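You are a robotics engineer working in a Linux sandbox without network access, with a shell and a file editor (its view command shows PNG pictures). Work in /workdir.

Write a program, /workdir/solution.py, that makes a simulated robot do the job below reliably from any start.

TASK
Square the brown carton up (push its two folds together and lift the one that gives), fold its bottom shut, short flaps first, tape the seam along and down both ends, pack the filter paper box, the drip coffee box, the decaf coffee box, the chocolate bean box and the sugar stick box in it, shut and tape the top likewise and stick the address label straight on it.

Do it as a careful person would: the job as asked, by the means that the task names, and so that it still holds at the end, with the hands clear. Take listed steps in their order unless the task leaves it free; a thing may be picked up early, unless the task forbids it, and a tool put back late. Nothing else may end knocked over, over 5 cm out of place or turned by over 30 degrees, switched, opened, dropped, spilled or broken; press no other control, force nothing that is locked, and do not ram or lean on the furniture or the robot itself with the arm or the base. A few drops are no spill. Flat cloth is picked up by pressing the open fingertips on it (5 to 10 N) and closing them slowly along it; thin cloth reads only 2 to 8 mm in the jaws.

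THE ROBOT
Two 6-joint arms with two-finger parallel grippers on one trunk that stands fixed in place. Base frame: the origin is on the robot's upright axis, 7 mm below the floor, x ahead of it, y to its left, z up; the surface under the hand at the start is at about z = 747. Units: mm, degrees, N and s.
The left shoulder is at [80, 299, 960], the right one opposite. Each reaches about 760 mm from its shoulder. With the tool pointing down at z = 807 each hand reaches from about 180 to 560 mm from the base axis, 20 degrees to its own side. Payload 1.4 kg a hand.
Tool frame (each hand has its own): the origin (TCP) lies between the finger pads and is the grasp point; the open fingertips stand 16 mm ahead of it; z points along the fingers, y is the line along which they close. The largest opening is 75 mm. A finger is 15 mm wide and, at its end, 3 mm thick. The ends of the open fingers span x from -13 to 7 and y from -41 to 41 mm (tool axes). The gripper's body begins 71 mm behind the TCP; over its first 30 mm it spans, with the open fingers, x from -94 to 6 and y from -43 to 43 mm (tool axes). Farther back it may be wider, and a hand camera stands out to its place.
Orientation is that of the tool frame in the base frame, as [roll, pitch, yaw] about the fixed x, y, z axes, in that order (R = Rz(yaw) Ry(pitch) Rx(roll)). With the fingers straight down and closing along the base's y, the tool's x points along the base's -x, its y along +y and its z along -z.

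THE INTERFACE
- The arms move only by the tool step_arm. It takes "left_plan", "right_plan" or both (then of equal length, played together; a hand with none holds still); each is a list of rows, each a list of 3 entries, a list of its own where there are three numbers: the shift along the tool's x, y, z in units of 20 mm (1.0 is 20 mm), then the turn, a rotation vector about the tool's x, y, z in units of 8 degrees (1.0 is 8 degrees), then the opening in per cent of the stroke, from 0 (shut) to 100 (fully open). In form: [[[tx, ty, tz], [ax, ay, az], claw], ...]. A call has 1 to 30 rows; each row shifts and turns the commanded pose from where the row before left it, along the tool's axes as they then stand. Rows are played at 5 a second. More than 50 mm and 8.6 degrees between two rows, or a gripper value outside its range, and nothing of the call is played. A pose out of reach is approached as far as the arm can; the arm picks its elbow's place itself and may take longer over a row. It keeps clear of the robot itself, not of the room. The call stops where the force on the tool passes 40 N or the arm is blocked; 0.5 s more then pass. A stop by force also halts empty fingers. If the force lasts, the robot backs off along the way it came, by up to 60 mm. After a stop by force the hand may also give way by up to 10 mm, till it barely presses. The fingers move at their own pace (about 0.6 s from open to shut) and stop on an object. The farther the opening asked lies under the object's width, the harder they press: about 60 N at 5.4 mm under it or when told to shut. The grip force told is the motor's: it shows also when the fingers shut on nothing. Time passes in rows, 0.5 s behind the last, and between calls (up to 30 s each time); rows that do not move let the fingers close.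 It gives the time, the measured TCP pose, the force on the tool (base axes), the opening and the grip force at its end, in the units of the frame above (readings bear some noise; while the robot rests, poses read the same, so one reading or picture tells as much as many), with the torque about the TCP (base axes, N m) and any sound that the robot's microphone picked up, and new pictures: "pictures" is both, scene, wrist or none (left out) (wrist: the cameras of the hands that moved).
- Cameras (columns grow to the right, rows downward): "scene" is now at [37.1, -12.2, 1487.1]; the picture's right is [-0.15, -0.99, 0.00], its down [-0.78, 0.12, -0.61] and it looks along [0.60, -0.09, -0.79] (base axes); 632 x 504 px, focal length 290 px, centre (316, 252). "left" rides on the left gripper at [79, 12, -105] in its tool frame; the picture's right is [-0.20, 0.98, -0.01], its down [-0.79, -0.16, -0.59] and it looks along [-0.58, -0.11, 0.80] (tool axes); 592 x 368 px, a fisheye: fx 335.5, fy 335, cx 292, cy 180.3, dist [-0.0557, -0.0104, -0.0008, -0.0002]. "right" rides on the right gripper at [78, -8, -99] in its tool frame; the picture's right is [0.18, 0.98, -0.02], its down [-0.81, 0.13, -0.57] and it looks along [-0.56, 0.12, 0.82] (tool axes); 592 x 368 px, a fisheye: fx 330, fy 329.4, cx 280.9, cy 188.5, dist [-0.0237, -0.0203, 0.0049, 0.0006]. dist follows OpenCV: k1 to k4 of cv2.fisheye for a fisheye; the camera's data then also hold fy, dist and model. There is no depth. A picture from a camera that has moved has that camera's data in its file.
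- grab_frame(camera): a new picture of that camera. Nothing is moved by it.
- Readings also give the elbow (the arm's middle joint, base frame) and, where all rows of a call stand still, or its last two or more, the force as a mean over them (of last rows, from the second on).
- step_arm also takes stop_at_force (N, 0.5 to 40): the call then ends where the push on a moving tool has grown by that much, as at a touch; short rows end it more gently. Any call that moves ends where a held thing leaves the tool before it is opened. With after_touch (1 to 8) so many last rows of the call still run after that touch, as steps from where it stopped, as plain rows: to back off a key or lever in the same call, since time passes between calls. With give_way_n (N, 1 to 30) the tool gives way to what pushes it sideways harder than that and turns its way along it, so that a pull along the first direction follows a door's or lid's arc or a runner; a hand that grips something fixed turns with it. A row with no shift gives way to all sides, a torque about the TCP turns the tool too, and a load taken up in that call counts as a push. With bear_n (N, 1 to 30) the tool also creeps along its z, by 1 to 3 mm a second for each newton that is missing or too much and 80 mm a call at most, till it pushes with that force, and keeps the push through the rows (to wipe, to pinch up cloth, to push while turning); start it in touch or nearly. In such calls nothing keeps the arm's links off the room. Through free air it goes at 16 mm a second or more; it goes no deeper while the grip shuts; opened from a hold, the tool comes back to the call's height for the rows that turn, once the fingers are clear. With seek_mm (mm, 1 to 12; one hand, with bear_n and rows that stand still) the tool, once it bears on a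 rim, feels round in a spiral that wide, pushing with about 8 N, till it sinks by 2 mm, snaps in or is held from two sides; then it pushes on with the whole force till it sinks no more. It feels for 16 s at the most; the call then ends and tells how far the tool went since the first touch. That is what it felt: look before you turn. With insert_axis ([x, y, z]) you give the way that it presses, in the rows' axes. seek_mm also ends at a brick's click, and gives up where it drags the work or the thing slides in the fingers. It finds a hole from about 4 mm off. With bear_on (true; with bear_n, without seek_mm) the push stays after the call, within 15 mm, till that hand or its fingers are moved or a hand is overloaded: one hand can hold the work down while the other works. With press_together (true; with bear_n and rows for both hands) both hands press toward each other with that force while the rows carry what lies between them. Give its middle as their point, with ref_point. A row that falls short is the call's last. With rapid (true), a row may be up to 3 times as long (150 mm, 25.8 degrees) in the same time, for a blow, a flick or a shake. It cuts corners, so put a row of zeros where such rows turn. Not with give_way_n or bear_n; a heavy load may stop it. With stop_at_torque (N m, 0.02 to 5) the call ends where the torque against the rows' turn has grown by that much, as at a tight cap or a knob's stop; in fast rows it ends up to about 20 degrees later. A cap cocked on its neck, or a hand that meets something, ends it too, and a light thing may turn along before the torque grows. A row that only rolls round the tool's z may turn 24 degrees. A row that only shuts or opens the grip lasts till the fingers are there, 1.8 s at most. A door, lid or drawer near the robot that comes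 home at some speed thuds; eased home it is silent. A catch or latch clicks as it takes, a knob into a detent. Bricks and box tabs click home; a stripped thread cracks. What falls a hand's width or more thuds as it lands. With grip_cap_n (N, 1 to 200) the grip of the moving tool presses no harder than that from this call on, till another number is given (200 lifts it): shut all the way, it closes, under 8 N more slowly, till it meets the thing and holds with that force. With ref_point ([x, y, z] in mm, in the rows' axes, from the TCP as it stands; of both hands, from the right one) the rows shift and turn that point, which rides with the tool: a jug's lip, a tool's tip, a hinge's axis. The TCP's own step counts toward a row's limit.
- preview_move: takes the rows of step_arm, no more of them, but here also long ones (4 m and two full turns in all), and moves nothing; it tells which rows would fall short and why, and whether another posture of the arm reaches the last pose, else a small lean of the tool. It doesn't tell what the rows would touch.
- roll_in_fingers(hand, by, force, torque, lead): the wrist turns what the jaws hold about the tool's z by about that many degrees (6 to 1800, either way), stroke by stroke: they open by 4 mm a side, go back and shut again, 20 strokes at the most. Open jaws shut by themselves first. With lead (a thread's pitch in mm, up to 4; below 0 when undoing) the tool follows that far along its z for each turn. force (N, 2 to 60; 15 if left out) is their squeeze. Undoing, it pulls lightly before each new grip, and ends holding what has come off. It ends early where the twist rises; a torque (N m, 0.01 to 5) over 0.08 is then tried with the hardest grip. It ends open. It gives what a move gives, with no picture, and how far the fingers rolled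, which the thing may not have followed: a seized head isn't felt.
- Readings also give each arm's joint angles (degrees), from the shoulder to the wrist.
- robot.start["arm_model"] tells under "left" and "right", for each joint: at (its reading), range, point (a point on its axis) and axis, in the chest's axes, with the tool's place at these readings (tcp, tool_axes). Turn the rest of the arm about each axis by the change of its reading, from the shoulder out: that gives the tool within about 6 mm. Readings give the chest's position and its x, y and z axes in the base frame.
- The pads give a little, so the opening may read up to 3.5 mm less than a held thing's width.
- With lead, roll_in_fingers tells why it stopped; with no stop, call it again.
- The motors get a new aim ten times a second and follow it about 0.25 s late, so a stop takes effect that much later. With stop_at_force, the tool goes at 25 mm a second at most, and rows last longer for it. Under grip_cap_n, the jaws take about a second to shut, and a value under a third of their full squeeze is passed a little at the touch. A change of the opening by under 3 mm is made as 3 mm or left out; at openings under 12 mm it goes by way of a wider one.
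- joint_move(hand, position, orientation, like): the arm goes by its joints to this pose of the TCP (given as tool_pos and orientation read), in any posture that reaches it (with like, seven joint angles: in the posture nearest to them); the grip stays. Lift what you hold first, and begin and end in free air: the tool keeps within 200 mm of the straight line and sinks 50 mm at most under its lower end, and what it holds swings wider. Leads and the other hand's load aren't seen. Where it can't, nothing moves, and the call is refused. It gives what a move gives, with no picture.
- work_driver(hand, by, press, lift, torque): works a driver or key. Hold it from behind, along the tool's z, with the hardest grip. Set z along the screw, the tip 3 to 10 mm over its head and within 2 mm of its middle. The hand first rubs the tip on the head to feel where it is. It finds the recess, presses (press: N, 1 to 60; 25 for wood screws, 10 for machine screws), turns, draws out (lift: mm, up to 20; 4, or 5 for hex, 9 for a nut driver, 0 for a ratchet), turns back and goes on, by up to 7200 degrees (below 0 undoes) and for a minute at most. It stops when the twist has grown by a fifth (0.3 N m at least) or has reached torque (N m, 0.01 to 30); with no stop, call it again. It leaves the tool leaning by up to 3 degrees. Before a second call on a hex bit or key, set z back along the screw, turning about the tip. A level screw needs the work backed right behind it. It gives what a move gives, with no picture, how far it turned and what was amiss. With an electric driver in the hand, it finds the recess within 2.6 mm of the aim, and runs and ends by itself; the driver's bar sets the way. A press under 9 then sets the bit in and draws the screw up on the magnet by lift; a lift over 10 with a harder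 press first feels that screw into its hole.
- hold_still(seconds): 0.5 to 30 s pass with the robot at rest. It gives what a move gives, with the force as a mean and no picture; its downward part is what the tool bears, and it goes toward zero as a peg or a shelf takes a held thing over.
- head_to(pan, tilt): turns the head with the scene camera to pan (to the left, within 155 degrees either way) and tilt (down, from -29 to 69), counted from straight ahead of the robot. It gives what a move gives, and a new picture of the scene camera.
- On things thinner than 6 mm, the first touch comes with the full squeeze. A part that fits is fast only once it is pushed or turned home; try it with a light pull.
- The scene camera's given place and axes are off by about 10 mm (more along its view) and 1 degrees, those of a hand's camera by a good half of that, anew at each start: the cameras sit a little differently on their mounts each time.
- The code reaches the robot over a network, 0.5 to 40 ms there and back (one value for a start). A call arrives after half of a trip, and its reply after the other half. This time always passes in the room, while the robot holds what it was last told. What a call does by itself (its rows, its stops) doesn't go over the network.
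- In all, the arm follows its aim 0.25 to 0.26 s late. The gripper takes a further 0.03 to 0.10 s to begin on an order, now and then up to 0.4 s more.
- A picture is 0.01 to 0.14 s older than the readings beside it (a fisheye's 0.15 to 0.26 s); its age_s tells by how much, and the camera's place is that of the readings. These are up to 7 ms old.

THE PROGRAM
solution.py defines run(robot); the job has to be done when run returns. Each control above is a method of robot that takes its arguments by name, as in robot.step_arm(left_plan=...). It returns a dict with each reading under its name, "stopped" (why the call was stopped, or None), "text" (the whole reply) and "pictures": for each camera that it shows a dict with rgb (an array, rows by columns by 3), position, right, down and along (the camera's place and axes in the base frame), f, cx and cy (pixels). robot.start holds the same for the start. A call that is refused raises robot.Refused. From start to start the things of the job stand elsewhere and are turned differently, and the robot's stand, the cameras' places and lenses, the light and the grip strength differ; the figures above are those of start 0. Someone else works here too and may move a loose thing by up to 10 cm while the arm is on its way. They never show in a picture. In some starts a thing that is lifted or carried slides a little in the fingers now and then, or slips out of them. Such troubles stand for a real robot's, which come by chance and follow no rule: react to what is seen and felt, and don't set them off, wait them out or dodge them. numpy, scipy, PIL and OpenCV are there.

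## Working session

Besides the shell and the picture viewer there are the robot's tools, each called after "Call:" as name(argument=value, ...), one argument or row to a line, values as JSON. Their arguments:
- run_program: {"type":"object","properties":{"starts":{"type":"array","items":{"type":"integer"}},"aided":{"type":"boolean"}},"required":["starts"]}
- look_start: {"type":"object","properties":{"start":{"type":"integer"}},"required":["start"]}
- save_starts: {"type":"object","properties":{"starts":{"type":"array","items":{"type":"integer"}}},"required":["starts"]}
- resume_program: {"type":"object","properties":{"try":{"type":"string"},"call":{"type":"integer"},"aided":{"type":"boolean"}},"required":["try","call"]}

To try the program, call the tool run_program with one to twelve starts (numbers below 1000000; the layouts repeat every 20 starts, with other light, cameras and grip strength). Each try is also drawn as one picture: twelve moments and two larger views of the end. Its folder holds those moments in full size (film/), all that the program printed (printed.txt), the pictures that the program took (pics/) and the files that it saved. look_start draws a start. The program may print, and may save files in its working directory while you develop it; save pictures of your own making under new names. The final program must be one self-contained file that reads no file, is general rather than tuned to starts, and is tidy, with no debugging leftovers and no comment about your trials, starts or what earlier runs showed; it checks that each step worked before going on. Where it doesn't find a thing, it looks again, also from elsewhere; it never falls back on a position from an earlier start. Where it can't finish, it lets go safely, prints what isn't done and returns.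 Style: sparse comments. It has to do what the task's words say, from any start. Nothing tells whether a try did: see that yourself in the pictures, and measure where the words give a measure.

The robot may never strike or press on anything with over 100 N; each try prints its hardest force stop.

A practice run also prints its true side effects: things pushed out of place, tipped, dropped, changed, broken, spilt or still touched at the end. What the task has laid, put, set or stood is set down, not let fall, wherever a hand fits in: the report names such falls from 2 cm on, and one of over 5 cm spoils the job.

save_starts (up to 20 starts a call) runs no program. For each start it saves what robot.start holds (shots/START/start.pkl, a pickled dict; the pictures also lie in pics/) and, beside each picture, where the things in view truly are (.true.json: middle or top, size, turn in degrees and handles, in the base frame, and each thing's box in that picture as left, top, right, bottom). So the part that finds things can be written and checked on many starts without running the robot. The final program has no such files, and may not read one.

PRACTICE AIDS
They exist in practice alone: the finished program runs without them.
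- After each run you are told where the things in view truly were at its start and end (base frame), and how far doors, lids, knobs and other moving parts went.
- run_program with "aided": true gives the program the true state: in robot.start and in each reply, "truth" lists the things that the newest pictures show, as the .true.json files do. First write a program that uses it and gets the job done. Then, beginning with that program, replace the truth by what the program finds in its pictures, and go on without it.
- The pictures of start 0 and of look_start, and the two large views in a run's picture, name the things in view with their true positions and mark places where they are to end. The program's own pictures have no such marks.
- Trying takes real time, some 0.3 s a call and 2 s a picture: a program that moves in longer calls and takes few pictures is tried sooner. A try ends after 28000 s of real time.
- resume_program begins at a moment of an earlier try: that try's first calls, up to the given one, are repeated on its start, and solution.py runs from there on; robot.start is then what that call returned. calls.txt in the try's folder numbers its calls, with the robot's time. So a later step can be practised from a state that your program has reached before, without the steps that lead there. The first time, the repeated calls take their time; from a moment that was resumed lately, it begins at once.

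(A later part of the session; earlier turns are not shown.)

```bash
cd /workdir; cat evw.py; cat mk.sh; ls; wc -l src/*
```

```text
import sys,glob,re
for d in sorted(sum([glob.glob('runs/%s*'%a) for a in sys.argv[1:]],[])):
    try: L=open(d+'/log.txt').read().split('\n')
    except: continue
    on=False;o=[];f0=fl=None
    for l in L:
        w=l.split()
        if l.startswith('carton@'): m=re.search(r'err \[(.*?)\]',l);err=[int(float(x)) for x in m.group(1).split()] if m else ''
        if l.startswith('  held ['): held=[float(x) for x in re.search(r'\[(.*?)\]',l).group(1).split()]
        if l.startswith('steady'): st=w[2]
        if l.startswith('> '):
            if w[1]=='-126' and w[2]=='-12': f0=w[11]
            if w[2]=='12': fl=w[11]
            if w[1]=='132' and int(w[2])<0: on=True
            if on and w[2]!='-48': o.append('%s:%s,%s'%(w[2],int(w[3])+int(w[11]),w[5]))
        if on and (l.startswith('wall') or 'TROUBLE' in l): print(d[5:8],d[14:],err,'rz',held[5],'y',held[1],st,'f',f0,fl,' '.join(o[:11]),'T'*('TROUBLE' in l));on=False;o=[]
#!/bin/bash
cd /workdir; cat $(for f in $(cat src/ORDER); do echo src/$f.py; done) exp/common.py exp/$1.py > solution.py; python3 lint.py solution.py; python3 dry.py $2 | tail -3; date +%H:%M
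L
__pycache__
an1.py
an10.py
an11.py
an12.py
an13.py
an14.py
an2.py
an3.py
an4.py
an5.py
an6.py
an7.py
an8.py
an9.py
ba.py
ba2.py
ba3.py
cal
ck
crop.py
cst.py
dbg.py
dbg2.py
dev.py
dry.py
dryall.sh
dsum
e1.py
ed.py
ends.py
evb.py
evc.py
evf.py
evf2.py
evg.py
evh.py
evp.py
evs.py
evt.py
evw.py
exp
final.py
gd.sh
gv.py
lay.py
lf
lg
lint.py
mk.sh
mkb.py
mkg.py
mkseen.py
mont.py
mv.py
old
pics
pv.py
recal.py
runs
sfm.py
shots
solution.py
src
stands.py
start0
t.py
t1.py
t2.py
t3.py
tl
tsee.py
tst.py
v
vw.py
     1 src/ORDER
   328 src/boxes.py
   192 src/calib.py
    51 src/cam.py
   290 src/fold.py
   146 src/kin.py
   203 src/label.py
   124 src/main.py
    95 src/move.py
   247 src/plan.py
   230 src/rig.py
   536 src/see.py
   318 src/tape.py
   113 src/things.py
  2874 total
```

```bash
cd /workdir; python3 evw.py 094 091 090 089 | cut -c1-200
```

```text
091 107 [1, 1] rz -1.9 y -0.8 85-2 f 6 -2 -13:3,0 -14:-7,-5 -14:-7,-3 -35:-7,5 -56:-7,6 -14:2,0 -14:-10,-8 -14:-11,-2 -35:-10,7 -35:-11,6 -56:-10,6 
091 107 [3, 5] rz -3.1 y -4.2 85-2 f 6 -2  T
091 107 [0, 1] rz -1.6 y -0.5 85-4 f 4 -3 -12:4,3 -13:-7,-3 -13:-6,-3 -35:-6,6 -35:-6,5 -56:-6,5 
091 125 [-1, 6] rz -2.2 y -1.6 85-2 f 5 -2 -13:4,-4 -13:3,-4 -13:1,-5 -13:0,-2 -14:-8,0 -14:-7,1 -35:-7,10 -35:-7,4 -56:-7,4 
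091 125 [-4, 6] rz -2.3 y -0.0 850 f 4 -1 -52:0,6 -52:1,4 -52:1,3 -52:3,2 -52:4,2 -33:3,-6 -12:4,-7 -12:3,-5 -5:-3,1 20:0,1 20:0,-3 
091 126 [-2, 1] rz -1.5 y 0.7 850 f 4 -1 -12:4,3 -13:-7,-2 -13:-7,-2 -35:-7,9 -35:-7,6 -35:-7,0 -56:-7,0 
091 126 [-4, 0] rz -1.9 y 0.3 800 f 6 -2 -52:2,2 -52:5,2 -52:5,2 -33:6,0 -12:6,0 -5:-1,4 20:2,5 20:1,4 12:2,-1 12:-8,0 12:-8,0 
091 131 [-2, 1] rz -3.0 y -0.2 850 f 7 -4 -13:4,2 -14:-6,-2 -14:-6,0 -35:-5,9 -35:-5,7 -35:-5,0 -56:-5,2 
091 131 [-3, 1] rz -3.1 y 0.6 85-4 f 6 -3 -52:0,1 -52:6,1 -52:7,2 -33:7,0 -12:6,2 -5:-1,4 20:2,4 20:2,2 12:7,-1 12:4,0 12:-13,0 
091 133 [1, 0] rz -3.5 y 1.0 85-2 f 9 0 -14:4,-2 -15:-3,-6 -15:-3,-5 -35:-2,8 -35:-2,4 -56:-2,3 
091 133 [-1, 0] rz -3.1 y 0.9 80-4 f 6 -3 -52:1,3 -52:1,1 -52:5,1 -52:5,2 -33:5,-3 -12:6,-3 -5:-1,1 20:1,2 20:2,1 12:3,-2 12:-11,0 
091 346 [-3, 1] rz -1.9 y -1.8 85-2 f 5 -2 -12:1,-1 -13:-5,-6 -13:-5,-4 -35:-5,9 -35:-5,5 -56:-5,5 
091 346 [-1, 3] rz -1.8 y -2.7 85-2 f 5 -2  T
091 346 [-5, -1] rz -1.6 y -0.7 80-6 f 3 -2 -12:4,5 -12:4,5 -12:3,1 -13:-7,-6 -13:-7,-4 -35:-7,4 -56:-7,5 
091 349 [-1, 1] rz -2.8 y -1.1 850 f 8 -4 -13:4,5 -13:2,0 -14:-6,-6 -14:-6,-4 -35:-6,4 -56:-6,4 
091 349 [-4, 0] rz -2.9 y -1.1 850 f 8 -4 -52:0,1 -52:7,1 -52:8,1 -33:8,1 -12:8,2 -5:0,5 20:1,4 20:1,2 12:5,-1 12:-12,0 12:-9,0 
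091 356 [2, -2] rz -2.5 y -2.7 85-2 f 6 1 -13:2,-8 -13:2,-8 -13:-1,-5 -13:-1,-2 -14:-2,0 -35:-1,11 -35:-1,10 -35:-1,0 -56:-1,-1 
091 356 [1, -1] rz -1.2 y -0.0 85-2 f 6 1  T
091 356 [-1, -3] rz -2.2 y -1.1 80-6 f 3 -1 -12:3,-5 -12:3,-4 -12:2,-3 -13:-2,-7 -13:-2,-6 -35:-2,8 -35:-2,7 -35:-1,3 -56:-2,1 
091 708 [1, 1] rz -3.1 y -1.2 850 f 8 -1 -13:4,-5 -13:1,-5 -13:0,-4 -14:-1,-4 -35:0,5 -56:0,6 -56:0,4 
091 708 [3, 5] rz -2.1 y -0.8 850 f 8 -1  T
091 708 [-2, -1] rz -2.5 y -1.5 85-2 f 5 -3 -13:4,4 -13:3,3 -14:-2,-5 -35:-2,7 -35:-1,4 -56:-1,3 
091 726 [-1, -1] rz -2.6 y -3.1 85-2 f 8 -6 -14:2,0 -15:-7,-7 -15:-6,-3 -35:-6,6 -35:-6,6 -56:-6,6 -56:-6,3 
091 726 [-4, -1] rz -2.6 y -2.8 85-2 f 10 -5 -52:2,2 -52:9,2 -52:10,2 -33:10,-1 -12:10,-1 -5:-1,6 20:2,5 20:3,3 12:1,-2 12:-12,0 12:-14,0 
091 767 [0, 2] rz -2.5 y -2.2 85-2 f 7 -5 -13:6,4 -13:4,0 -14:-8,-7 -14:-7,1 -35:-7,11 -35:-7,7 -35:-7,3 -56:-7,2 
091 767 [-1, 1] rz -2.7 y -1.0 85-4 f 7 -5 -52:0,1 -52:6,1 -52:6,1 -33:8,0 -12:7,-1 -5:-1,4 20:1,4 20:3,1 12:4,-2 12:-12,0 12:-13,0 
094 707 [2, 1] rz -3.1 y 0.5 850 f 6 -3 -13:4,5 -13:2,0 -14:-7,-5 -14:-6,-4 -35:-6,3 -56:-6,8 -56:-6,4 
094 707 [2, 4] rz -1.8 y -2.4 850 f 6 -3  T
094 707 [-1, -1] rz -2.9 y 0.5 85-4 f 5 -4 -13:6,2 -13:4,1 -14:-5,-5 -14:-4,-4 -35:-4,3 -56:-4,3 
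094 806 [0, 0] rz -2.5 y -1.8 85-2 f 9 -3 -14:4,3 -14:1,-2 -15:-6,-4 -15:-5,-4 -35:-5,8 -35:-6,7 -35:-5,0 -56:-5,0 
094 806 [-3, -2] rz -2.6 y -1.6 80-6 f 9 -3 -52:0,1 -52:8,0 -52:9,0 -33:9,0 -12:9,1 -5:-2,4 20:1,4 20:3,1 12:3,0 12:-11,0 12:-7,0 
094 810 [-3, 4] rz -3.5 y -1.1 85-2 f 10 -4 -14:2,2 -15:-4,-1 -15:-4,4 -35:-10,30 -35:-11,28 -35:-10,27 -35:-11,26 -35:-10,26 -35:-11,26 T
094 810 [-3, 6] rz -2.9 y -0.6 850 f 9 -4 -14:2,3 -15:-5,-2 -15:-5,2 -35:-4,10 -35:-4,7 -35:-4,5 -56:-4,3 
094 810 [-2, 4] rz -2.2 y -2.4 850 f 9 -4  T
094 810 [-6, 3] rz -3.2 y -0.7 85-2 f 10 -3 -14:2,-1 -15:-1,-8 -15:-1,-6 -15:-1,-5 -35:-1,9 -35:-1,6 -56:-1,8 -56:-1,4 
```

```bash
cd /workdir; cat src/main.py; cat src/move.py
```

```text
def working_zone(cell):
    return [Block(spot(cell, 475, 80), (650, 460, 200))]


def make_room(cell):
    find_things(cell)
    goal = squaring_spot(cell)
    for _ in range(4):
        swept = [flat_block(blend(cell.flat, goal, s)) for s in (0.25, 0.5, 0.75, 1)]
        swept = [Block(b.T, b.size + (45, 45, 200)) for b in swept] + [Block(goal @ pose((0, 140, 0)), (160, 120, 200))]
        if np.all(np.less(gap(cell.flat, goal), (16, 4))):
            break
        clear_boxes(cell, working_zone(cell) + swept, swept)
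        drag_flat(cell, goal)
        cell.rest()
        see_flat(cell)
    clear_boxes(cell, working_zone(cell) + swept)


def square_carton(cell):
    if cell.carton is None or find_flat_in(cell, cell.look()) is not None:
        cell.carton = None
        make_room(cell)
        square_up(cell)
        cell.rest()
    if abs(see_carton(cell).shear) > 30:
        raise Trouble("the carton does not stay open")


def turn_bottom_up(cell):
    roll_carton(cell, 1)


def turn_top_up(cell):
    roll_carton(cell, 3)
    clear_boxes(cell, working_zone(cell))


def pack_boxes(cell):
    for name in BOXES:
        if name not in cell.packed:
            to_bench(cell, BENCH, lambda: cell.packed and packing_plan(cell, cell.carton, name)[0] > 6)
            pack_box(cell, name)


def tape_seam(cell):
    end = cell.carton.turns // 2
    if cell.carton.flaps[end, 1] < 45:
        fold_flaps(cell)
    if not cell.taped[end]:
        to_bench(cell, SEALING)
        take_gun(cell)
        if cell.holding["right"]:
            pass_gun(cell, "right", "left")
        run_tape(cell)
        cell.taped[end] = True
        free_hands(cell)
    cell.taped[end] = seam_is_taped(cell)
    if not cell.taped[end]:
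        raise Trouble("the tape does not cover the seam")


def take_stock(cell, hand):
    """Notes what a hand has lost, and lets go of what it has caught without meaning to."""
    name, width = cell.holding[hand], cell.opening(hand)
    if name == "label" or cell.arms[hand].width > 8 or name and width > cell.span[hand] - 10:
        return
    if name and cell.carton and np.abs(apply(inv(cell.carton.place), cell.at(hand)[:3, 3])[:2]).max() < LONG:
        cell.lost_over_carton = name
    cell.hold(hand)
    cell.grip(hand, min(STROKE, width + 20), grip_cap_n=200)


def free_hands(cell):
    """Puts back whatever the hands hold, and a tape gun that has fallen, and parks them."""
    for hand in HANDS:
        take_stock(cell, hand)
        if cell.holding[hand] in (*BOXES, "fallen gun"):
            put_back(cell, hand)
    cell.rest()
    if cell.gun_out and "gun" not in cell.holding.values():
        see_carton(cell)
        take_gun(cell)
    if cell.holding["left"] == "gun":
        pass_gun(cell, "left", "right")
    if cell.holding["right"] == "gun":
        return_gun(cell)
    cell.rest()


STEPS = [("look the table over", get_ready), ("make room", make_room), ("square the carton", square_carton),
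         ("turn its bottom up", turn_bottom_up), ("fold the bottom", fold_flaps), ("tape the bottom", tape_seam),
         ("turn it top up", turn_top_up), ("pack the boxes", pack_boxes), ("fold the top", fold_flaps),
         ("tape the top", tape_seam), ("stick the label on", stick_label)]


def persist(cell, step, tries=7):
    done = False
    for attempt in range(tries + 1):
        cell.retrying = attempt > 0
        try:
            if attempt:
                free_hands(cell)
            if not done and attempt < tries:
                step(cell)
                done = True
                free_hands(cell)
            return done
        except Trouble as trouble:
            print("Trouble: %s." % trouble)
            note('TROUBLE', trouble, where())
    return False


def run(robot):
    cell = Cell(robot)
    for i, (_, step) in enumerate(STEPS):
        if not persist(cell, step):
            persist(cell, lambda _: [put_back(cell, h) for h in HANDS if cell.holding[h] == "label"], 2)
            print("Not done: %s." % ", ".join(name for name, _ in STEPS[i:]))
            return
    print("The carton is packed, taped and labelled.")


BENCH, FOLDING, SEALING = (462, 135, -2), (460, 115, 5), (479, 105, -6)


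def spot(cell, x, y, yaw=0):
    return pose((x, y, cell.table), rz(yaw))


def together(cell, stages, **kw):
    return cell.move({h: [stage[h] for stage in stages] for h in HANDS}, **kw)


def carton_path(before, after, steps):
    """Poses of the carton's body on its way, each with the angle that it has rolled over its far lower edge."""
    rolled, way = after.turns - before.turns, []
    A, B = before.place @ pose((rolled * after.height, 0, 0)), after.place @ pose((-rolled * before.height, 0, 0))
    for s in np.linspace(0, 1, steps + 1):
        lift, angle = rolled * np.interp(s, (0, 0.55, 0.75), (8, 10, 14 if after.turns == 1 else 1)), 90 * rolled * s
        edge = blend(A, B, min(1, s + 0.6 * rolled * s)) @ pose((0, 0, lift), ry(angle))
        way.append((edge @ inv(A) @ before.body, angle))
    return [(before.body, 0)] + way + [(after.body, 90 * rolled)]


def fist_on(hand, after, v, K, angle, off=0):
    """A fist on an end wall, level enough not to skid. Set off from each other, the fists keep a loose carton square."""
    s, facing = side(hand), axes(UP, x=np.cross(K[:3, 1], UP))
    x, z, spun = {1: (10 * s, -35, 52), 2: (52, 11, 32), 3: (-8, 39, 40)}[after.turns]
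    spin = v[2] - s * min(angle, spun)
    return tip(apply(K, (x, s * (LONG / 2 + off), z)), facing @ rz(s * v[0]) @ rx(s * v[1]) @ axes((0, -s, 0), x=UP) @ rz(spin))


def fist_plan(cell, hand, before, after):
    fist, solids, path = hand_balls(0), cell.solids("carton"), carton_path(before, after, 3)
    marks = path + [(*path[0], 22), (*path[-1], 22)]

    def score(v):
        wall = Solids([Block(before.body, (400, LONG, 400))]).room(moved(fist_on(hand, after, v, *path[0]), fist[10:]))
        room = [ease(hand, fist_on(hand, after, v, *mark), fist, solids) for mark in marks]
        return min(20, 4 * wall, *room) - abs(v[0] - 20) / 3 - abs(v[1] - 3) / 3

    value, v = search(score, (5, -5, -180), (58, 13, 180), 18, 90)
    note('  fist', hand, round(value), v.round())
    if value < -15:
        raise Trouble("the %s hand cannot get at the carton's end" % hand)
    return v


def move_carton(cell, after):
    """Slides the carton, or gives it a quarter roll, between both fists."""
    before, force = cell.carton, 6 + len(cell.packed)
    pull = 0.3 * len(cell.packed) * unit(after.place[:3, 3] - before.place[:3, 3] + UP / 1000)
    styles, path = {h: fist_plan(cell, h, before, after) for h in HANDS}, carton_path(before, after, 10)

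    def stage(mark, off=0, push=0, pull=0):
        return {h: Goal(fist_on(h, after, styles[h], *mark, off), 0, pull - push * side(h) * mark[0][:3, 1]) for h in HANDS}

    for h in HANDS:
        cell.travel(h, stage(path[0], 22)[h].T, 0)
    confirm_carton(cell)
    cell.settle(*HANDS)
    together(cell, [stage(path[0]), stage(path[0], 0, force)], speed=40, dwell=2)
    together(cell, [stage(mark, 0, force, pull) for mark in path[:-1]], speed=50, dwell=2)
    show(cell, 'moved')
    together(cell, [stage(path[-1], 0, force, -UP)], speed=30, dwell=2)
    together(cell, [stage(path[-1]), stage(path[-1], 22)], speed=40)
    show(cell, '>let go')
    set_carton(cell, after)


def roll_carton(cell, turns):
    """Rolls the carton on, away from the robot, till it has made so many quarter turns."""
    def room(after):
        outline = moved(inv(carton.body), carton.block.balls(50))
        return min(cell.solids("carton", "table").room(moved(K, outline)) for K, _ in carton_path(carton, after, 6)[2:])

    for _ in range(6):
        cell.rest()
        carton = see_carton(cell, (0, -1, 1))
        if carton.turns >= turns:
            break
        places = [spot(cell, *(BENCH if carton.turns else FOLDING)) @ pose((-back, 0, 0)) for back in (0, 30, 60)]
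        move_carton(cell, best_of([carton.at(place, 1) for place in places], room, 12))
    if carton.turns != turns:
        raise Trouble("the carton does not come to stand the right way up")


def to_bench(cell, where=BENCH, good=lambda: False):
    bench, slack = spot(cell, *where), (9, 3, 15) if where == BENCH or cell.retrying else (15, 4, 15)
    for attempt in range(4):
        cell.rest()
        carton = see_carton(cell)
        if attempt == 3 or np.all(np.less((*gap(carton.place, bench), abs(carton.shear)), slack)) or good():
            return
        move_carton(cell, carton.at(bench))
```

```bash
cd /workdir; grep -n -B32 -A3 "lost its way" runs/094_start810/log.txt | cut -c1-150 | head -60; ls runs/094_start810; cat runs/094_start810/printed.txt | tail -5
```

```text
78-steady 42 85-2 [  5.4 -28.5 -45.9  39.8  38.8  15.6]
79-held t=547 l[498 268 1078] e[1 -2 -1] F[-2 0 -4] o22 r[473 44 923] e[-11 -2 -7] F[0 1 18] o48  C[408 104 865] y-95 t90 bbf=90 bw=88 fbf=91 lbf=98 r
80-> -134 -52 1 3 2 d 0.0 0.0 0.0 f 0 p 0 r 0
81-> -126 -52 8 2 2 d 0.0 0.0 0.0 f 0 p 4.5 r 0
82-> -126 -52 1 2 2 d 0.0 0.0 0.0 f 8 p 4.5 r 0
83-> -126 -33 0 1 -1 d 0.0 0.0 0.0 f 9 p 4.5 r 1
84-> -126 -12 0 1 -1 d 0.0 0.0 0.0 f 10 p 4.5 r 2
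85-> -128 -5 -3 4 4 d 0.0 0.0 0.0 f 0 p 0 r 0
86-> -126 20 1 3 4 d 0.0 0.0 0.0 f 0 p 0 r 0
87-> -82 20 1 3 0 d 0.0 0.0 0.0 f 0 p 0 r 0
88-> -92 12 4 1 -1 d 0.0 0.0 0.0 f 0 p -7.5 r 1
89-> -72 12 -11 1 0 d 0.0 0.0 0.0 f -1 p -7.5 r 1
90-> -72 12 -10 1 0 d 0.7 -0.4 0.0 f -1 p -7.5 r 1
91-> -50 12 -6 1 0 d 0.7 -0.4 0.0 f -1 p -7.5 r 2
92-> -45 12 -3 2 0 d 0.7 -0.4 0.0 f -1 p -7.5 r 2
93-> -15 12 -1 1 -1 d 0.7 -0.4 0.0 f -1 p -7.5 r 3
94-> 20 12 1 1 -1 d 0.7 -0.4 0.0 f -2 p -7.5 r 4
95-> 35 12 -1 1 -1 d 0.7 -0.4 0.0 f -3 p -7.5 r 5
96-> 70 12 -2 -1 0 d 0.7 -0.4 0.0 f -4 p -7.5 r 6
97-> 107 12 -2 0 0 d 0.7 -0.4 0.0 f -4 p -7.5 r 7
98-> 97 20 7 0 2 d 0.7 -0.4 -0.0 f 0 p 0 r 7
99-> 102 20 3 -1 3 d 0.7 -0.4 -0.0 f 0 p 0 r 7
100-> 132 16 3 0 2 d 0.7 -0.4 0.0 f 0 p 0 r 7
101-> 132 -14 2 -2 2 d 0.7 -0.4 -0.0 f 0 p 0 r 7
102-> 126 -15 -4 -6 -1 d 0.0 -0.4 -0.0 f 0 p -4.5 r 7
103-> 126 -15 0 0 4 d 0.0 0.3 0.1 f -4 p -4.5 r 8
104-> 126 -35 -5 2 30 d 0.0 0.3 0.1 f -5 p -4.5 r 8
105-> 126 -35 -1 5 28 d 0.0 0.1 -1.1 f -10 p -4.5 r 8
106-> 126 -35 0 5 27 d 0.0 -0.3 -2.3 f -10 p -4.5 r 8
107-> 126 -35 0 5 26 d 0.0 -0.7 -3.5 f -11 p -4.5 r 8
108-> 126 -35 0 5 26 d 0.0 -1.1 -3.9 f -10 p -4.5 r 8
109-> 126 -35 0 4 26 d 0.0 -1.5 -3.9 f -11 p -4.5 r 8
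110:TROUBLE the tape gun's roller has lost its way on the carton tape_seam:2806 run_tape:2203 lay:2099 lead:2084
111-  !call 352  heard: snap
112-  held [-0.3 -0.   1.   0.7  1.5  1. ] 1.0
113-  held [ 3.6 -2.1  0.9 -3.2 -2.2 -2. ] 0.97
calls.txt
ck_s0.pkl
ck_s1.pkl
ck_s10.pkl
ck_s11.pkl
ck_s2.pkl
ck_s3.pkl
ck_s4.pkl
ck_s5.pkl
ck_s6.pkl
ck_s7.pkl
ck_s8.pkl
ck_s9.pkl
ck_v1003.pkl
ck_v1004.pkl
ck_v1011.pkl
ck_v1012.pkl
ck_v1013.pkl
ck_v1014.pkl
ck_v109.pkl
ck_v112.pkl
ck_v120.pkl
ck_v121.pkl
ck_v122.pkl
ck_v123.pkl
ck_v124.pkl
ck_v125.pkl
ck_v126.pkl
ck_v129.pkl
ck_v151.pkl
ck_v154.pkl
ck_v157.pkl
ck_v172.pkl
ck_v175.pkl
ck_v178.pkl
ck_v190.pkl
ck_v193.pkl
ck_v205.pkl
ck_v206.pkl
ck_v209.pkl
ck_v223.pkl
ck_v226.pkl
ck_v264.pkl
ck_v267.pkl
ck_v281.pkl
ck_v282.pkl
ck_v284.pkl
ck_v294.pkl
ck_v295.pkl
ck_v303.pkl
ck_v304.pkl
ck_v309.pkl
ck_v355.pkl
ck_v356.pkl
ck_v364.pkl
ck_v365.pkl
ck_v380.pkl
ck_v383.pkl
ck_v397.pkl
ck_v398.pkl
ck_v400.pkl
ck_v411.pkl
ck_v412.pkl
ck_v422.pkl
ck_v423.pkl
ck_v428.pkl
ck_v476.pkl
ck_v477.pkl
ck_v485.pkl
ck_v486.pkl
ck_v500.pkl
ck_v501.pkl
ck_v502.pkl
ck_v505.pkl
ck_v520.pkl
ck_v523.pkl
ck_v537.pkl
ck_v538.pkl
ck_v541.pkl
ck_v542.pkl
ck_v544.pkl
ck_v55.pkl
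ck_v554.pkl
ck_v56.pkl
ck_v562.pkl
ck_v563.pkl
ck_v566.pkl
ck_v57.pkl
ck_v578.pkl
ck_v579.pkl
ck_v58.pkl
ck_v584.pkl
ck_v59.pkl
ck_v592.pkl
ck_v60.pkl
ck_v616.pkl
ck_v617.pkl
ck_v622.pkl
ck_v630.pkl
ck_v638.pkl
ck_v639.pkl
ck_v641.pkl
ck_v648.pkl
ck_v65.pkl
ck_v656.pkl
ck_v657.pkl
ck_v659.pkl
ck_v671.pkl
ck_v673.pkl
ck_v680.pkl
ck_v689.pkl
ck_v692.pkl
ck_v705.pkl
ck_v708.pkl
ck_v719.pkl
ck_v722.pkl
ck_v77.pkl
ck_v796.pkl
ck_v799.pkl
ck_v81.pkl
ck_v813.pkl
ck_v814.pkl
ck_v816.pkl
ck_v826.pkl
ck_v827.pkl
ck_v837.pkl
ck_v838.pkl
ck_v843.pkl
ck_v907.pkl
ck_v908.pkl
ck_v917.pkl
ck_v918.pkl
ck_v93.pkl
ck_v933.pkl
ck_v934.pkl
ck_v935.pkl
ck_v936.pkl
ck_v946.pkl
ck_v947.pkl
ck_v953.pkl
ck_v954.pkl
ck_v955.pkl
ck_v962.pkl
ck_v963.pkl
ck_v967.pkl
ck_v968.pkl
ck_v97.pkl
ck_v975.pkl
ck_v976.pkl
ck_v977.pkl
ck_v978.pkl
ck_v981.pkl
ck_v982.pkl
ck_v987.pkl
ck_v988.pkl
ck_v992.pkl
ck_v993.pkl
ck_v996.pkl
ck_v997.pkl
film
film.png
log.txt
pics
printed.txt
solution.py
Trouble: the tape gun's roller has lost its way on the carton.
Trouble: stopped in row 5 (left hand): the held thing left the tool; the commanded pose is now the measured one.
```

```bash
cd /workdir; sed -n 330,356p runs/094_start810/calls.txt | cut -c1-260; cat exp/common.py; cat exp/full.py
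```

```text
330 579.4 s step_arm
331 581.2 s step_arm
332 582.9 s step_arm
333 584.0 s step_arm
334 589.0 s step_arm
335 594.5 s step_arm
336 599.6 s step_arm
337 602.1 s step_arm
338 603.6 s step_arm
339 605.2 s step_arm
340 606.3 s step_arm
341 607.2 s step_arm
342 608.6 s step_arm
343 609.5 s step_arm
344 610.4 s step_arm
345 611.4 s step_arm
346 612.3 s step_arm
347 613.2 s step_arm
348 615.0 s step_arm
349 619.9 s step_arm
350 620.7 s joint_move
351 622.8 s step_arm
352 628.8 s step_arm
353 629.5 s step_arm
354 633.2 s step_arm
355 633.2 s grab_frame
356 633.2 s grab_frame

import time, os, sys, json, pickle, re, traceback
np.set_printoptions(precision=1,suppress=True,linewidth=200)
START=int(re.search(r'start(\d+)',os.getcwd()).group(1)) if 'start' in os.getcwd() else -1
DRY='DRY' in os.environ
LOG=open('log.txt','w')
def note(*a):
    if DRY and str(a[0])=='>': return
    print(*a,file=LOG,flush=True)
KNOWN={}
def truth(r):
    T={t['name']:t for t in r.get('truth',[])}
    KNOWN.update(T)
    return T
def cstate(r):
    T=truth(r);s=''
    if 'brown carton' in T: c=T['brown carton'];s+='C%s y%g t%g '%(np.array(c['centre']).astype(int),c['yaw'],c['tilt'])
    for n,t in sorted(T.items()):
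        if 'now' in t and abs(t['now'])>2.5 and 'carton' in n and not n.endswith('t wall'): s+=''.join(w[0] for w in n.split()[2:])+'=%.0f '%t['now']
    return s
def show(R,tag,hands=HANDS):
    if DRY: return
    r=R.last
    s='%s t=%.0f '%(tag,r['time_s'])
    for h in ([hands] if isinstance(hands,str) else hands):
        s+='%s%s e%s F%s o%.0f '%(h[0],R.at(h)[:3,3].round().astype(int),(R.at(h)[:3,3]-R.aim(h)[:3,3]).round().astype(int),np.array(r[h+'_force']).round().astype(int),r[h+'_opening'])
    note(re.sub(r'\[ +','[',re.sub(r' +',' ',s)),cstate(R.call('grab_frame',camera='scene')))
_call=Rig.call
NCALL=[0]
def call(self,name,**kw):
    r=_call(self,name,**kw);NCALL[0]+=1;truth(r)
    if DRY: self.heard+=['rip','rip']
    extra=[l for l in r['text'].split('\n') if l and not re.match(r'(heard: (rip|, )+$|time_s|left_|right_|chest|head pan|left joints|right joints|stops so|stopped)',l) and 'mean' not in l and 'picture' not in l.lower()]
    if (extra or r['stopped']) and name!='grab_frame': note('  !call',NCALL[0],(r['stopped'] or '')[:90],*[e.replace('approached as far as the arm can','')[:130] for e in extra])
    return r
Rig.call=call
_play=Rig.play
def play(self,paths,**kw):
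    q={h:solve_arm(h,self.arms[h].sent)[0] for h in HANDS};m=999
    for i in range(0,len(next(iter(paths.values()))),2):
        for h,p in paths.items(): g=Goal(p[i][0]);g.push=p[i][2];q[h]=self.arms[h].strained(g)
        m=min(m,Solids([],moved(inv(FOOTING['left']),arm_balls('left',q['left'],PALM,True))).room(moved(inv(FOOTING['right']),arm_balls('right',q['right'],PALM,True))))
    j=min(solve_arm(h,T)[1] for h,p in paths.items() for T,_,_ in p)
    if j<0.5: note('  edge',round(j,1),*[f.name for f in traceback.extract_stack()[-5:-2]])
    if m<33: note('  tight',round(m),*['%s:%d'%(f.name,f.lineno) for f in traceback.extract_stack()[-5:-2]])
    return _play(self,paths,**kw)
Rig.play=play
def where(): return ' '.join('%s:%d'%(f.name,f.lineno) for f in traceback.extract_tb(sys.exc_info()[2])[1:5])
def away(robot): robot.head_to(pan=150,tilt=-20)
def flat_(o):
    if isinstance(o,dict): return {k:flat_(v) for k,v in o.items()}
    if isinstance(o,list): return [flat_(v) for v in o]
    if type(o).__name__ in ('Cell','Arm','Block','Carton','View'): return ('@',type(o).__name__,flat_({k:v for k,v in o.__dict__.items() if k not in('robot','last','rgb')}))
    return o
def back_(o):
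    if isinstance(o,dict): return {k:back_(v) for k,v in o.items()}
    if isinstance(o,list): return [back_(v) for v in o]
    if isinstance(o,tuple) and len(o)==3 and isinstance(o[0],str) and o[0]=='@':
        c=globals()[o[1]];x=c.__new__(c);x.__dict__.update(back_(o[2]));return x
    return o
def checkpoint(R,name,**extra):
    pickle.dump(dict(cal=(ZERO,FOOTING),cell=flat_(R),known=KNOWN,n=NCALL[0],start=START,extra=flat_(extra)),open('ck_%s.pkl'%name,'wb'))
def resumed(robot,path):
    d=pickle.load(open(path,'rb'));R=back_(d['cell']);R.robot=robot;R.last=robot.start
    R.white={k:(tuple(w)+(0.27,))[:4] for k,w in R.white.items()}
    R.__dict__={'retrying':False,'creased':[False,False],'gun_out':False,'lost_over_carton':None,**R.__dict__}
    KNOWN.update(d['known']);NCALL[0]=d['n'];ZERO.update(d['cal'][0]);FOOTING.update(d['cal'][1])
    if DRY:
        for h in HANDS:
            T=inv(FOOTING[h])@R.arms[h].sent;robot.put(h,T[:3,3],Rotation.from_matrix(T[:3,:3]));robot.r[h+'_opening']=R.arms[h].width
        R.last=dict(robot.r)
    return R,back_(d['extra'])
def tpose(n):
    t=KNOWN[n];return pose(t['centre'],rz(t['yaw']))
def bstate(R,name,F,h='left'):
    if DRY: return
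    seen=name in truth(R.call('grab_frame',camera=h));t=KNOWN[name];D=inv(F)@tpose(name);note('   ',name[:5],D[:3,3].round(),round(wrap(heading(D),180)),'tilt',t['tilt'],'' if seen else 'UNSEEN')
def bnote(R,name,b):
    if DRY: return
    if not b: return note('    none',NCALL[0])
    D=inv(tpose(name))@b.T;note('    err',NCALL[0],D[:2,3].round(),round(wrap(heading(D),180)),b.size[2],'tilt',KNOWN[name]['tilt'])
def snap(R,tag):
    if DRY: return
    h='right' if tag=='off' else 'left';R.look(h);R.look();t=KNOWN['address label'];note(tag,NCALL[0],(R.at(h)[:3,3]-R.aim(h)[:3,3]).round(),np.round(R.last[h+'_force']),round(R.opening(h),1),np.round(t['centre']),'y',t['yaw'],'t',t['tilt'])
def cached_ready(R):
    d=pickle.load(open('/workdir/cal/%d.pkl'%(START%20),'rb'));R.head=d['head']
    for h in HANDS: ZERO[h],R.arms[h].mount,FOOTING[h]=d[h];R.arms[h].sent=FOOTING[h]@R.arms[h].sent
    for h in HANDS: R.go(h, chain(h, vec(*PARK))[-1], STROKE, joints=True, speed=200)
    R.__dict__.update(back_(pickle.load(open('/workdir/cal/%d_seen.pkl'%(START%20),'rb'))))
    if DRY and START>=2000:
        dz=DICE.uniform(727,756)-R.table;R.table+=dz;note('table',round(R.table))
        for k in ('flat','gun_home','label'): setattr(R,k,raised(getattr(R,k),dz))
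        for k,g in R.blocks.items():
            for b in g*(k!='trunk'): b.T=raised(b.T,dz)
if DRY:
    Rig.at=lambda s,h:s.aim(h)
    Rig.joints=lambda s,h:s.arms[h].q
    Rig.opening=lambda s,h:s.arms[h].width or (getattr(s,'dry_width',22) if s.holding[h] in BOXES or sys._getframe(1).f_code.co_name in('take_box','grip_gun') else 22 if s.holding[h] else 3)
    if 'KEEP' not in os.environ:
        Rig.look=lambda *a,**k:None
        find_gun_in=lambda c,v,*a:c.gun_home
        find_label_in=lambda c,v,*a:c.label
        find_flat_in=lambda c,v:c.flat
        DICE=np.random.default_rng(START);J=float(START>=2000)
        def find_carton_in(c,v,*a):
            if not hasattr(c.carton,'seen'):
                c.carton.place=c.carton.place@pose((*J*DICE.uniform(-6,6,2),0),rz(J*DICE.uniform(-3.5,3.5)));c.carton.seen=1
            return c.carton
        find_box_in=lambda c,v,n:(c.blocks[n][0],1-(START>=3000 and DICE.random()<.05))
        def find_box_closely(c,v,n,g): close_look(c,n,g.T[:3,3]);return g
        def scatter(c,n,size,at,r,turn):
            for _ in range(200):
                b=lying(c,(*(at[:2,3]+DICE.uniform(*r)*rz(DICE.uniform(0,360))[:2,0]),heading(at)+DICE.uniform(-turn,turn)),size)
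                if c.solids(n,'table').room(b.balls(15))>1 and c.inland(b.balls()).min()>10 and np.linalg.norm(b.T[:2,3]-(80,299))<690: c.blocks[n]=[b];note('  scatter',n[:5],b.T[:2,3].round(),round(heading(b.T)),size);return True
        EVENTS=[0]
        def confirm_box(c,h,n):
            b=c.blocks[n][0]
            if START>=3000 and EVENTS[0]<3 and DICE.random()<0.15 and scatter(c,n,b.size,b.T,(40,100),20): EVENTS[0]+=1;raise Trouble('moved')
            return b.T
        def bstate(c,n,F,h='left'):
            if START>=3000 and EVENTS[0]<4 and c.holding[h]==n and DICE.random()<0.15 and scatter(c,n,BOXES[n][[0,2,1] if DICE.random()<.3 else [0,1,2]],F,(0,120),60):
                EVENTS[0]+=1;c.hold(h);raise Trouble('slipped')
        def find_fallen_gun_in(c,v,*a):
            G=c.blocks['gun'][0].T@pose((90,18,5))
            return G if abs(G[2,2])<.5 else spot(c,*G[:2,3],heading(G))@GUN_RESTS[int(G[2,2]<0)]
        find_gun_in=find_fallen_gun_in
        find_handle_in=lambda c,v,G:G
        seam_is_taped=lambda c:True
        fit_label=lambda c,e,p,s:e@pose(p+J*vec(*DICE.uniform(-4,4,2),0),rz(J*DICE.uniform(-6,6)))@pose(-p)
        see_held_gun=lambda R,h:R.at(h)@inv(pose(GUN_GRIPS[h][:3,3])@nudge(J*DICE.uniform(-1,1,6)*(9,4,3,3,2,4))@pose(-GUN_GRIPS[h][:3,3])@GUN_GRIPS[h])
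else:
    _look=Rig.look
    def look(R,*a,**k):
        v=_look(R,*a,**k)
        if R.white: checkpoint(R,'v%d'%NCALL[0],view=v,png=cv2.imencode('.png',v.rgb)[1])
        return v
    Rig.look=look
    _see_carton=see_carton
    def see_carton(R,*a):
        P0=R.carton.place;c=_see_carton(R,*a);D=inv(P0)@c.place;s=''
        if 'brown carton' in KNOWN:
            t=KNOWN['brown carton'];yaw=wrap(t['yaw']+90,180)
            p=np.array(t['centre'])-rz(yaw)@ry(90*c.turns+90)@vec(77,3,0);s='err %s %d tilt %g'%((c.place[:2,3]-p[:2]).round(),round(heading(c.place)-yaw),t['tilt'])
        note('carton@%d'%NCALL[0],c.turns,c.place[:2,3].round(),round(heading(c.place)),'off',D[:2,3].round(),round(heading(D)),'shear',round(c.shear),c.flaps[c.turns//2].round(),s)
        return c
def run_steps(R,first=0,last=99,cached=False):
    for i,(name,step) in enumerate(STEPS):
        if first<=i<=last:
            note('STEP',i,name,'call',NCALL[0],'t',round(R.last['time_s']),time.strftime('%H:%M'),'cpu',round(time.process_time()));checkpoint(R,'s%d'%i)
            if not persist(R,cached_ready if i==0 and (cached or DRY) else step,(1 if START<3000 else 7) if DRY else TRIES): note('GAVE UP');break
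    else: note('STEP',min(last+1,len(STEPS)),'END call',NCALL[0]);checkpoint(R,'s%d'%min(last+1,len(STEPS)))
TRIES=5
def vnote(*a):
    if 'KEEP' in os.environ: note(*a)
def run(robot):
    R=Cell(robot);truth(robot.start)
    try: run_steps(R)
    except Exception: note('CRASH',traceback.format_exc()[-900:])
    away(robot)
```

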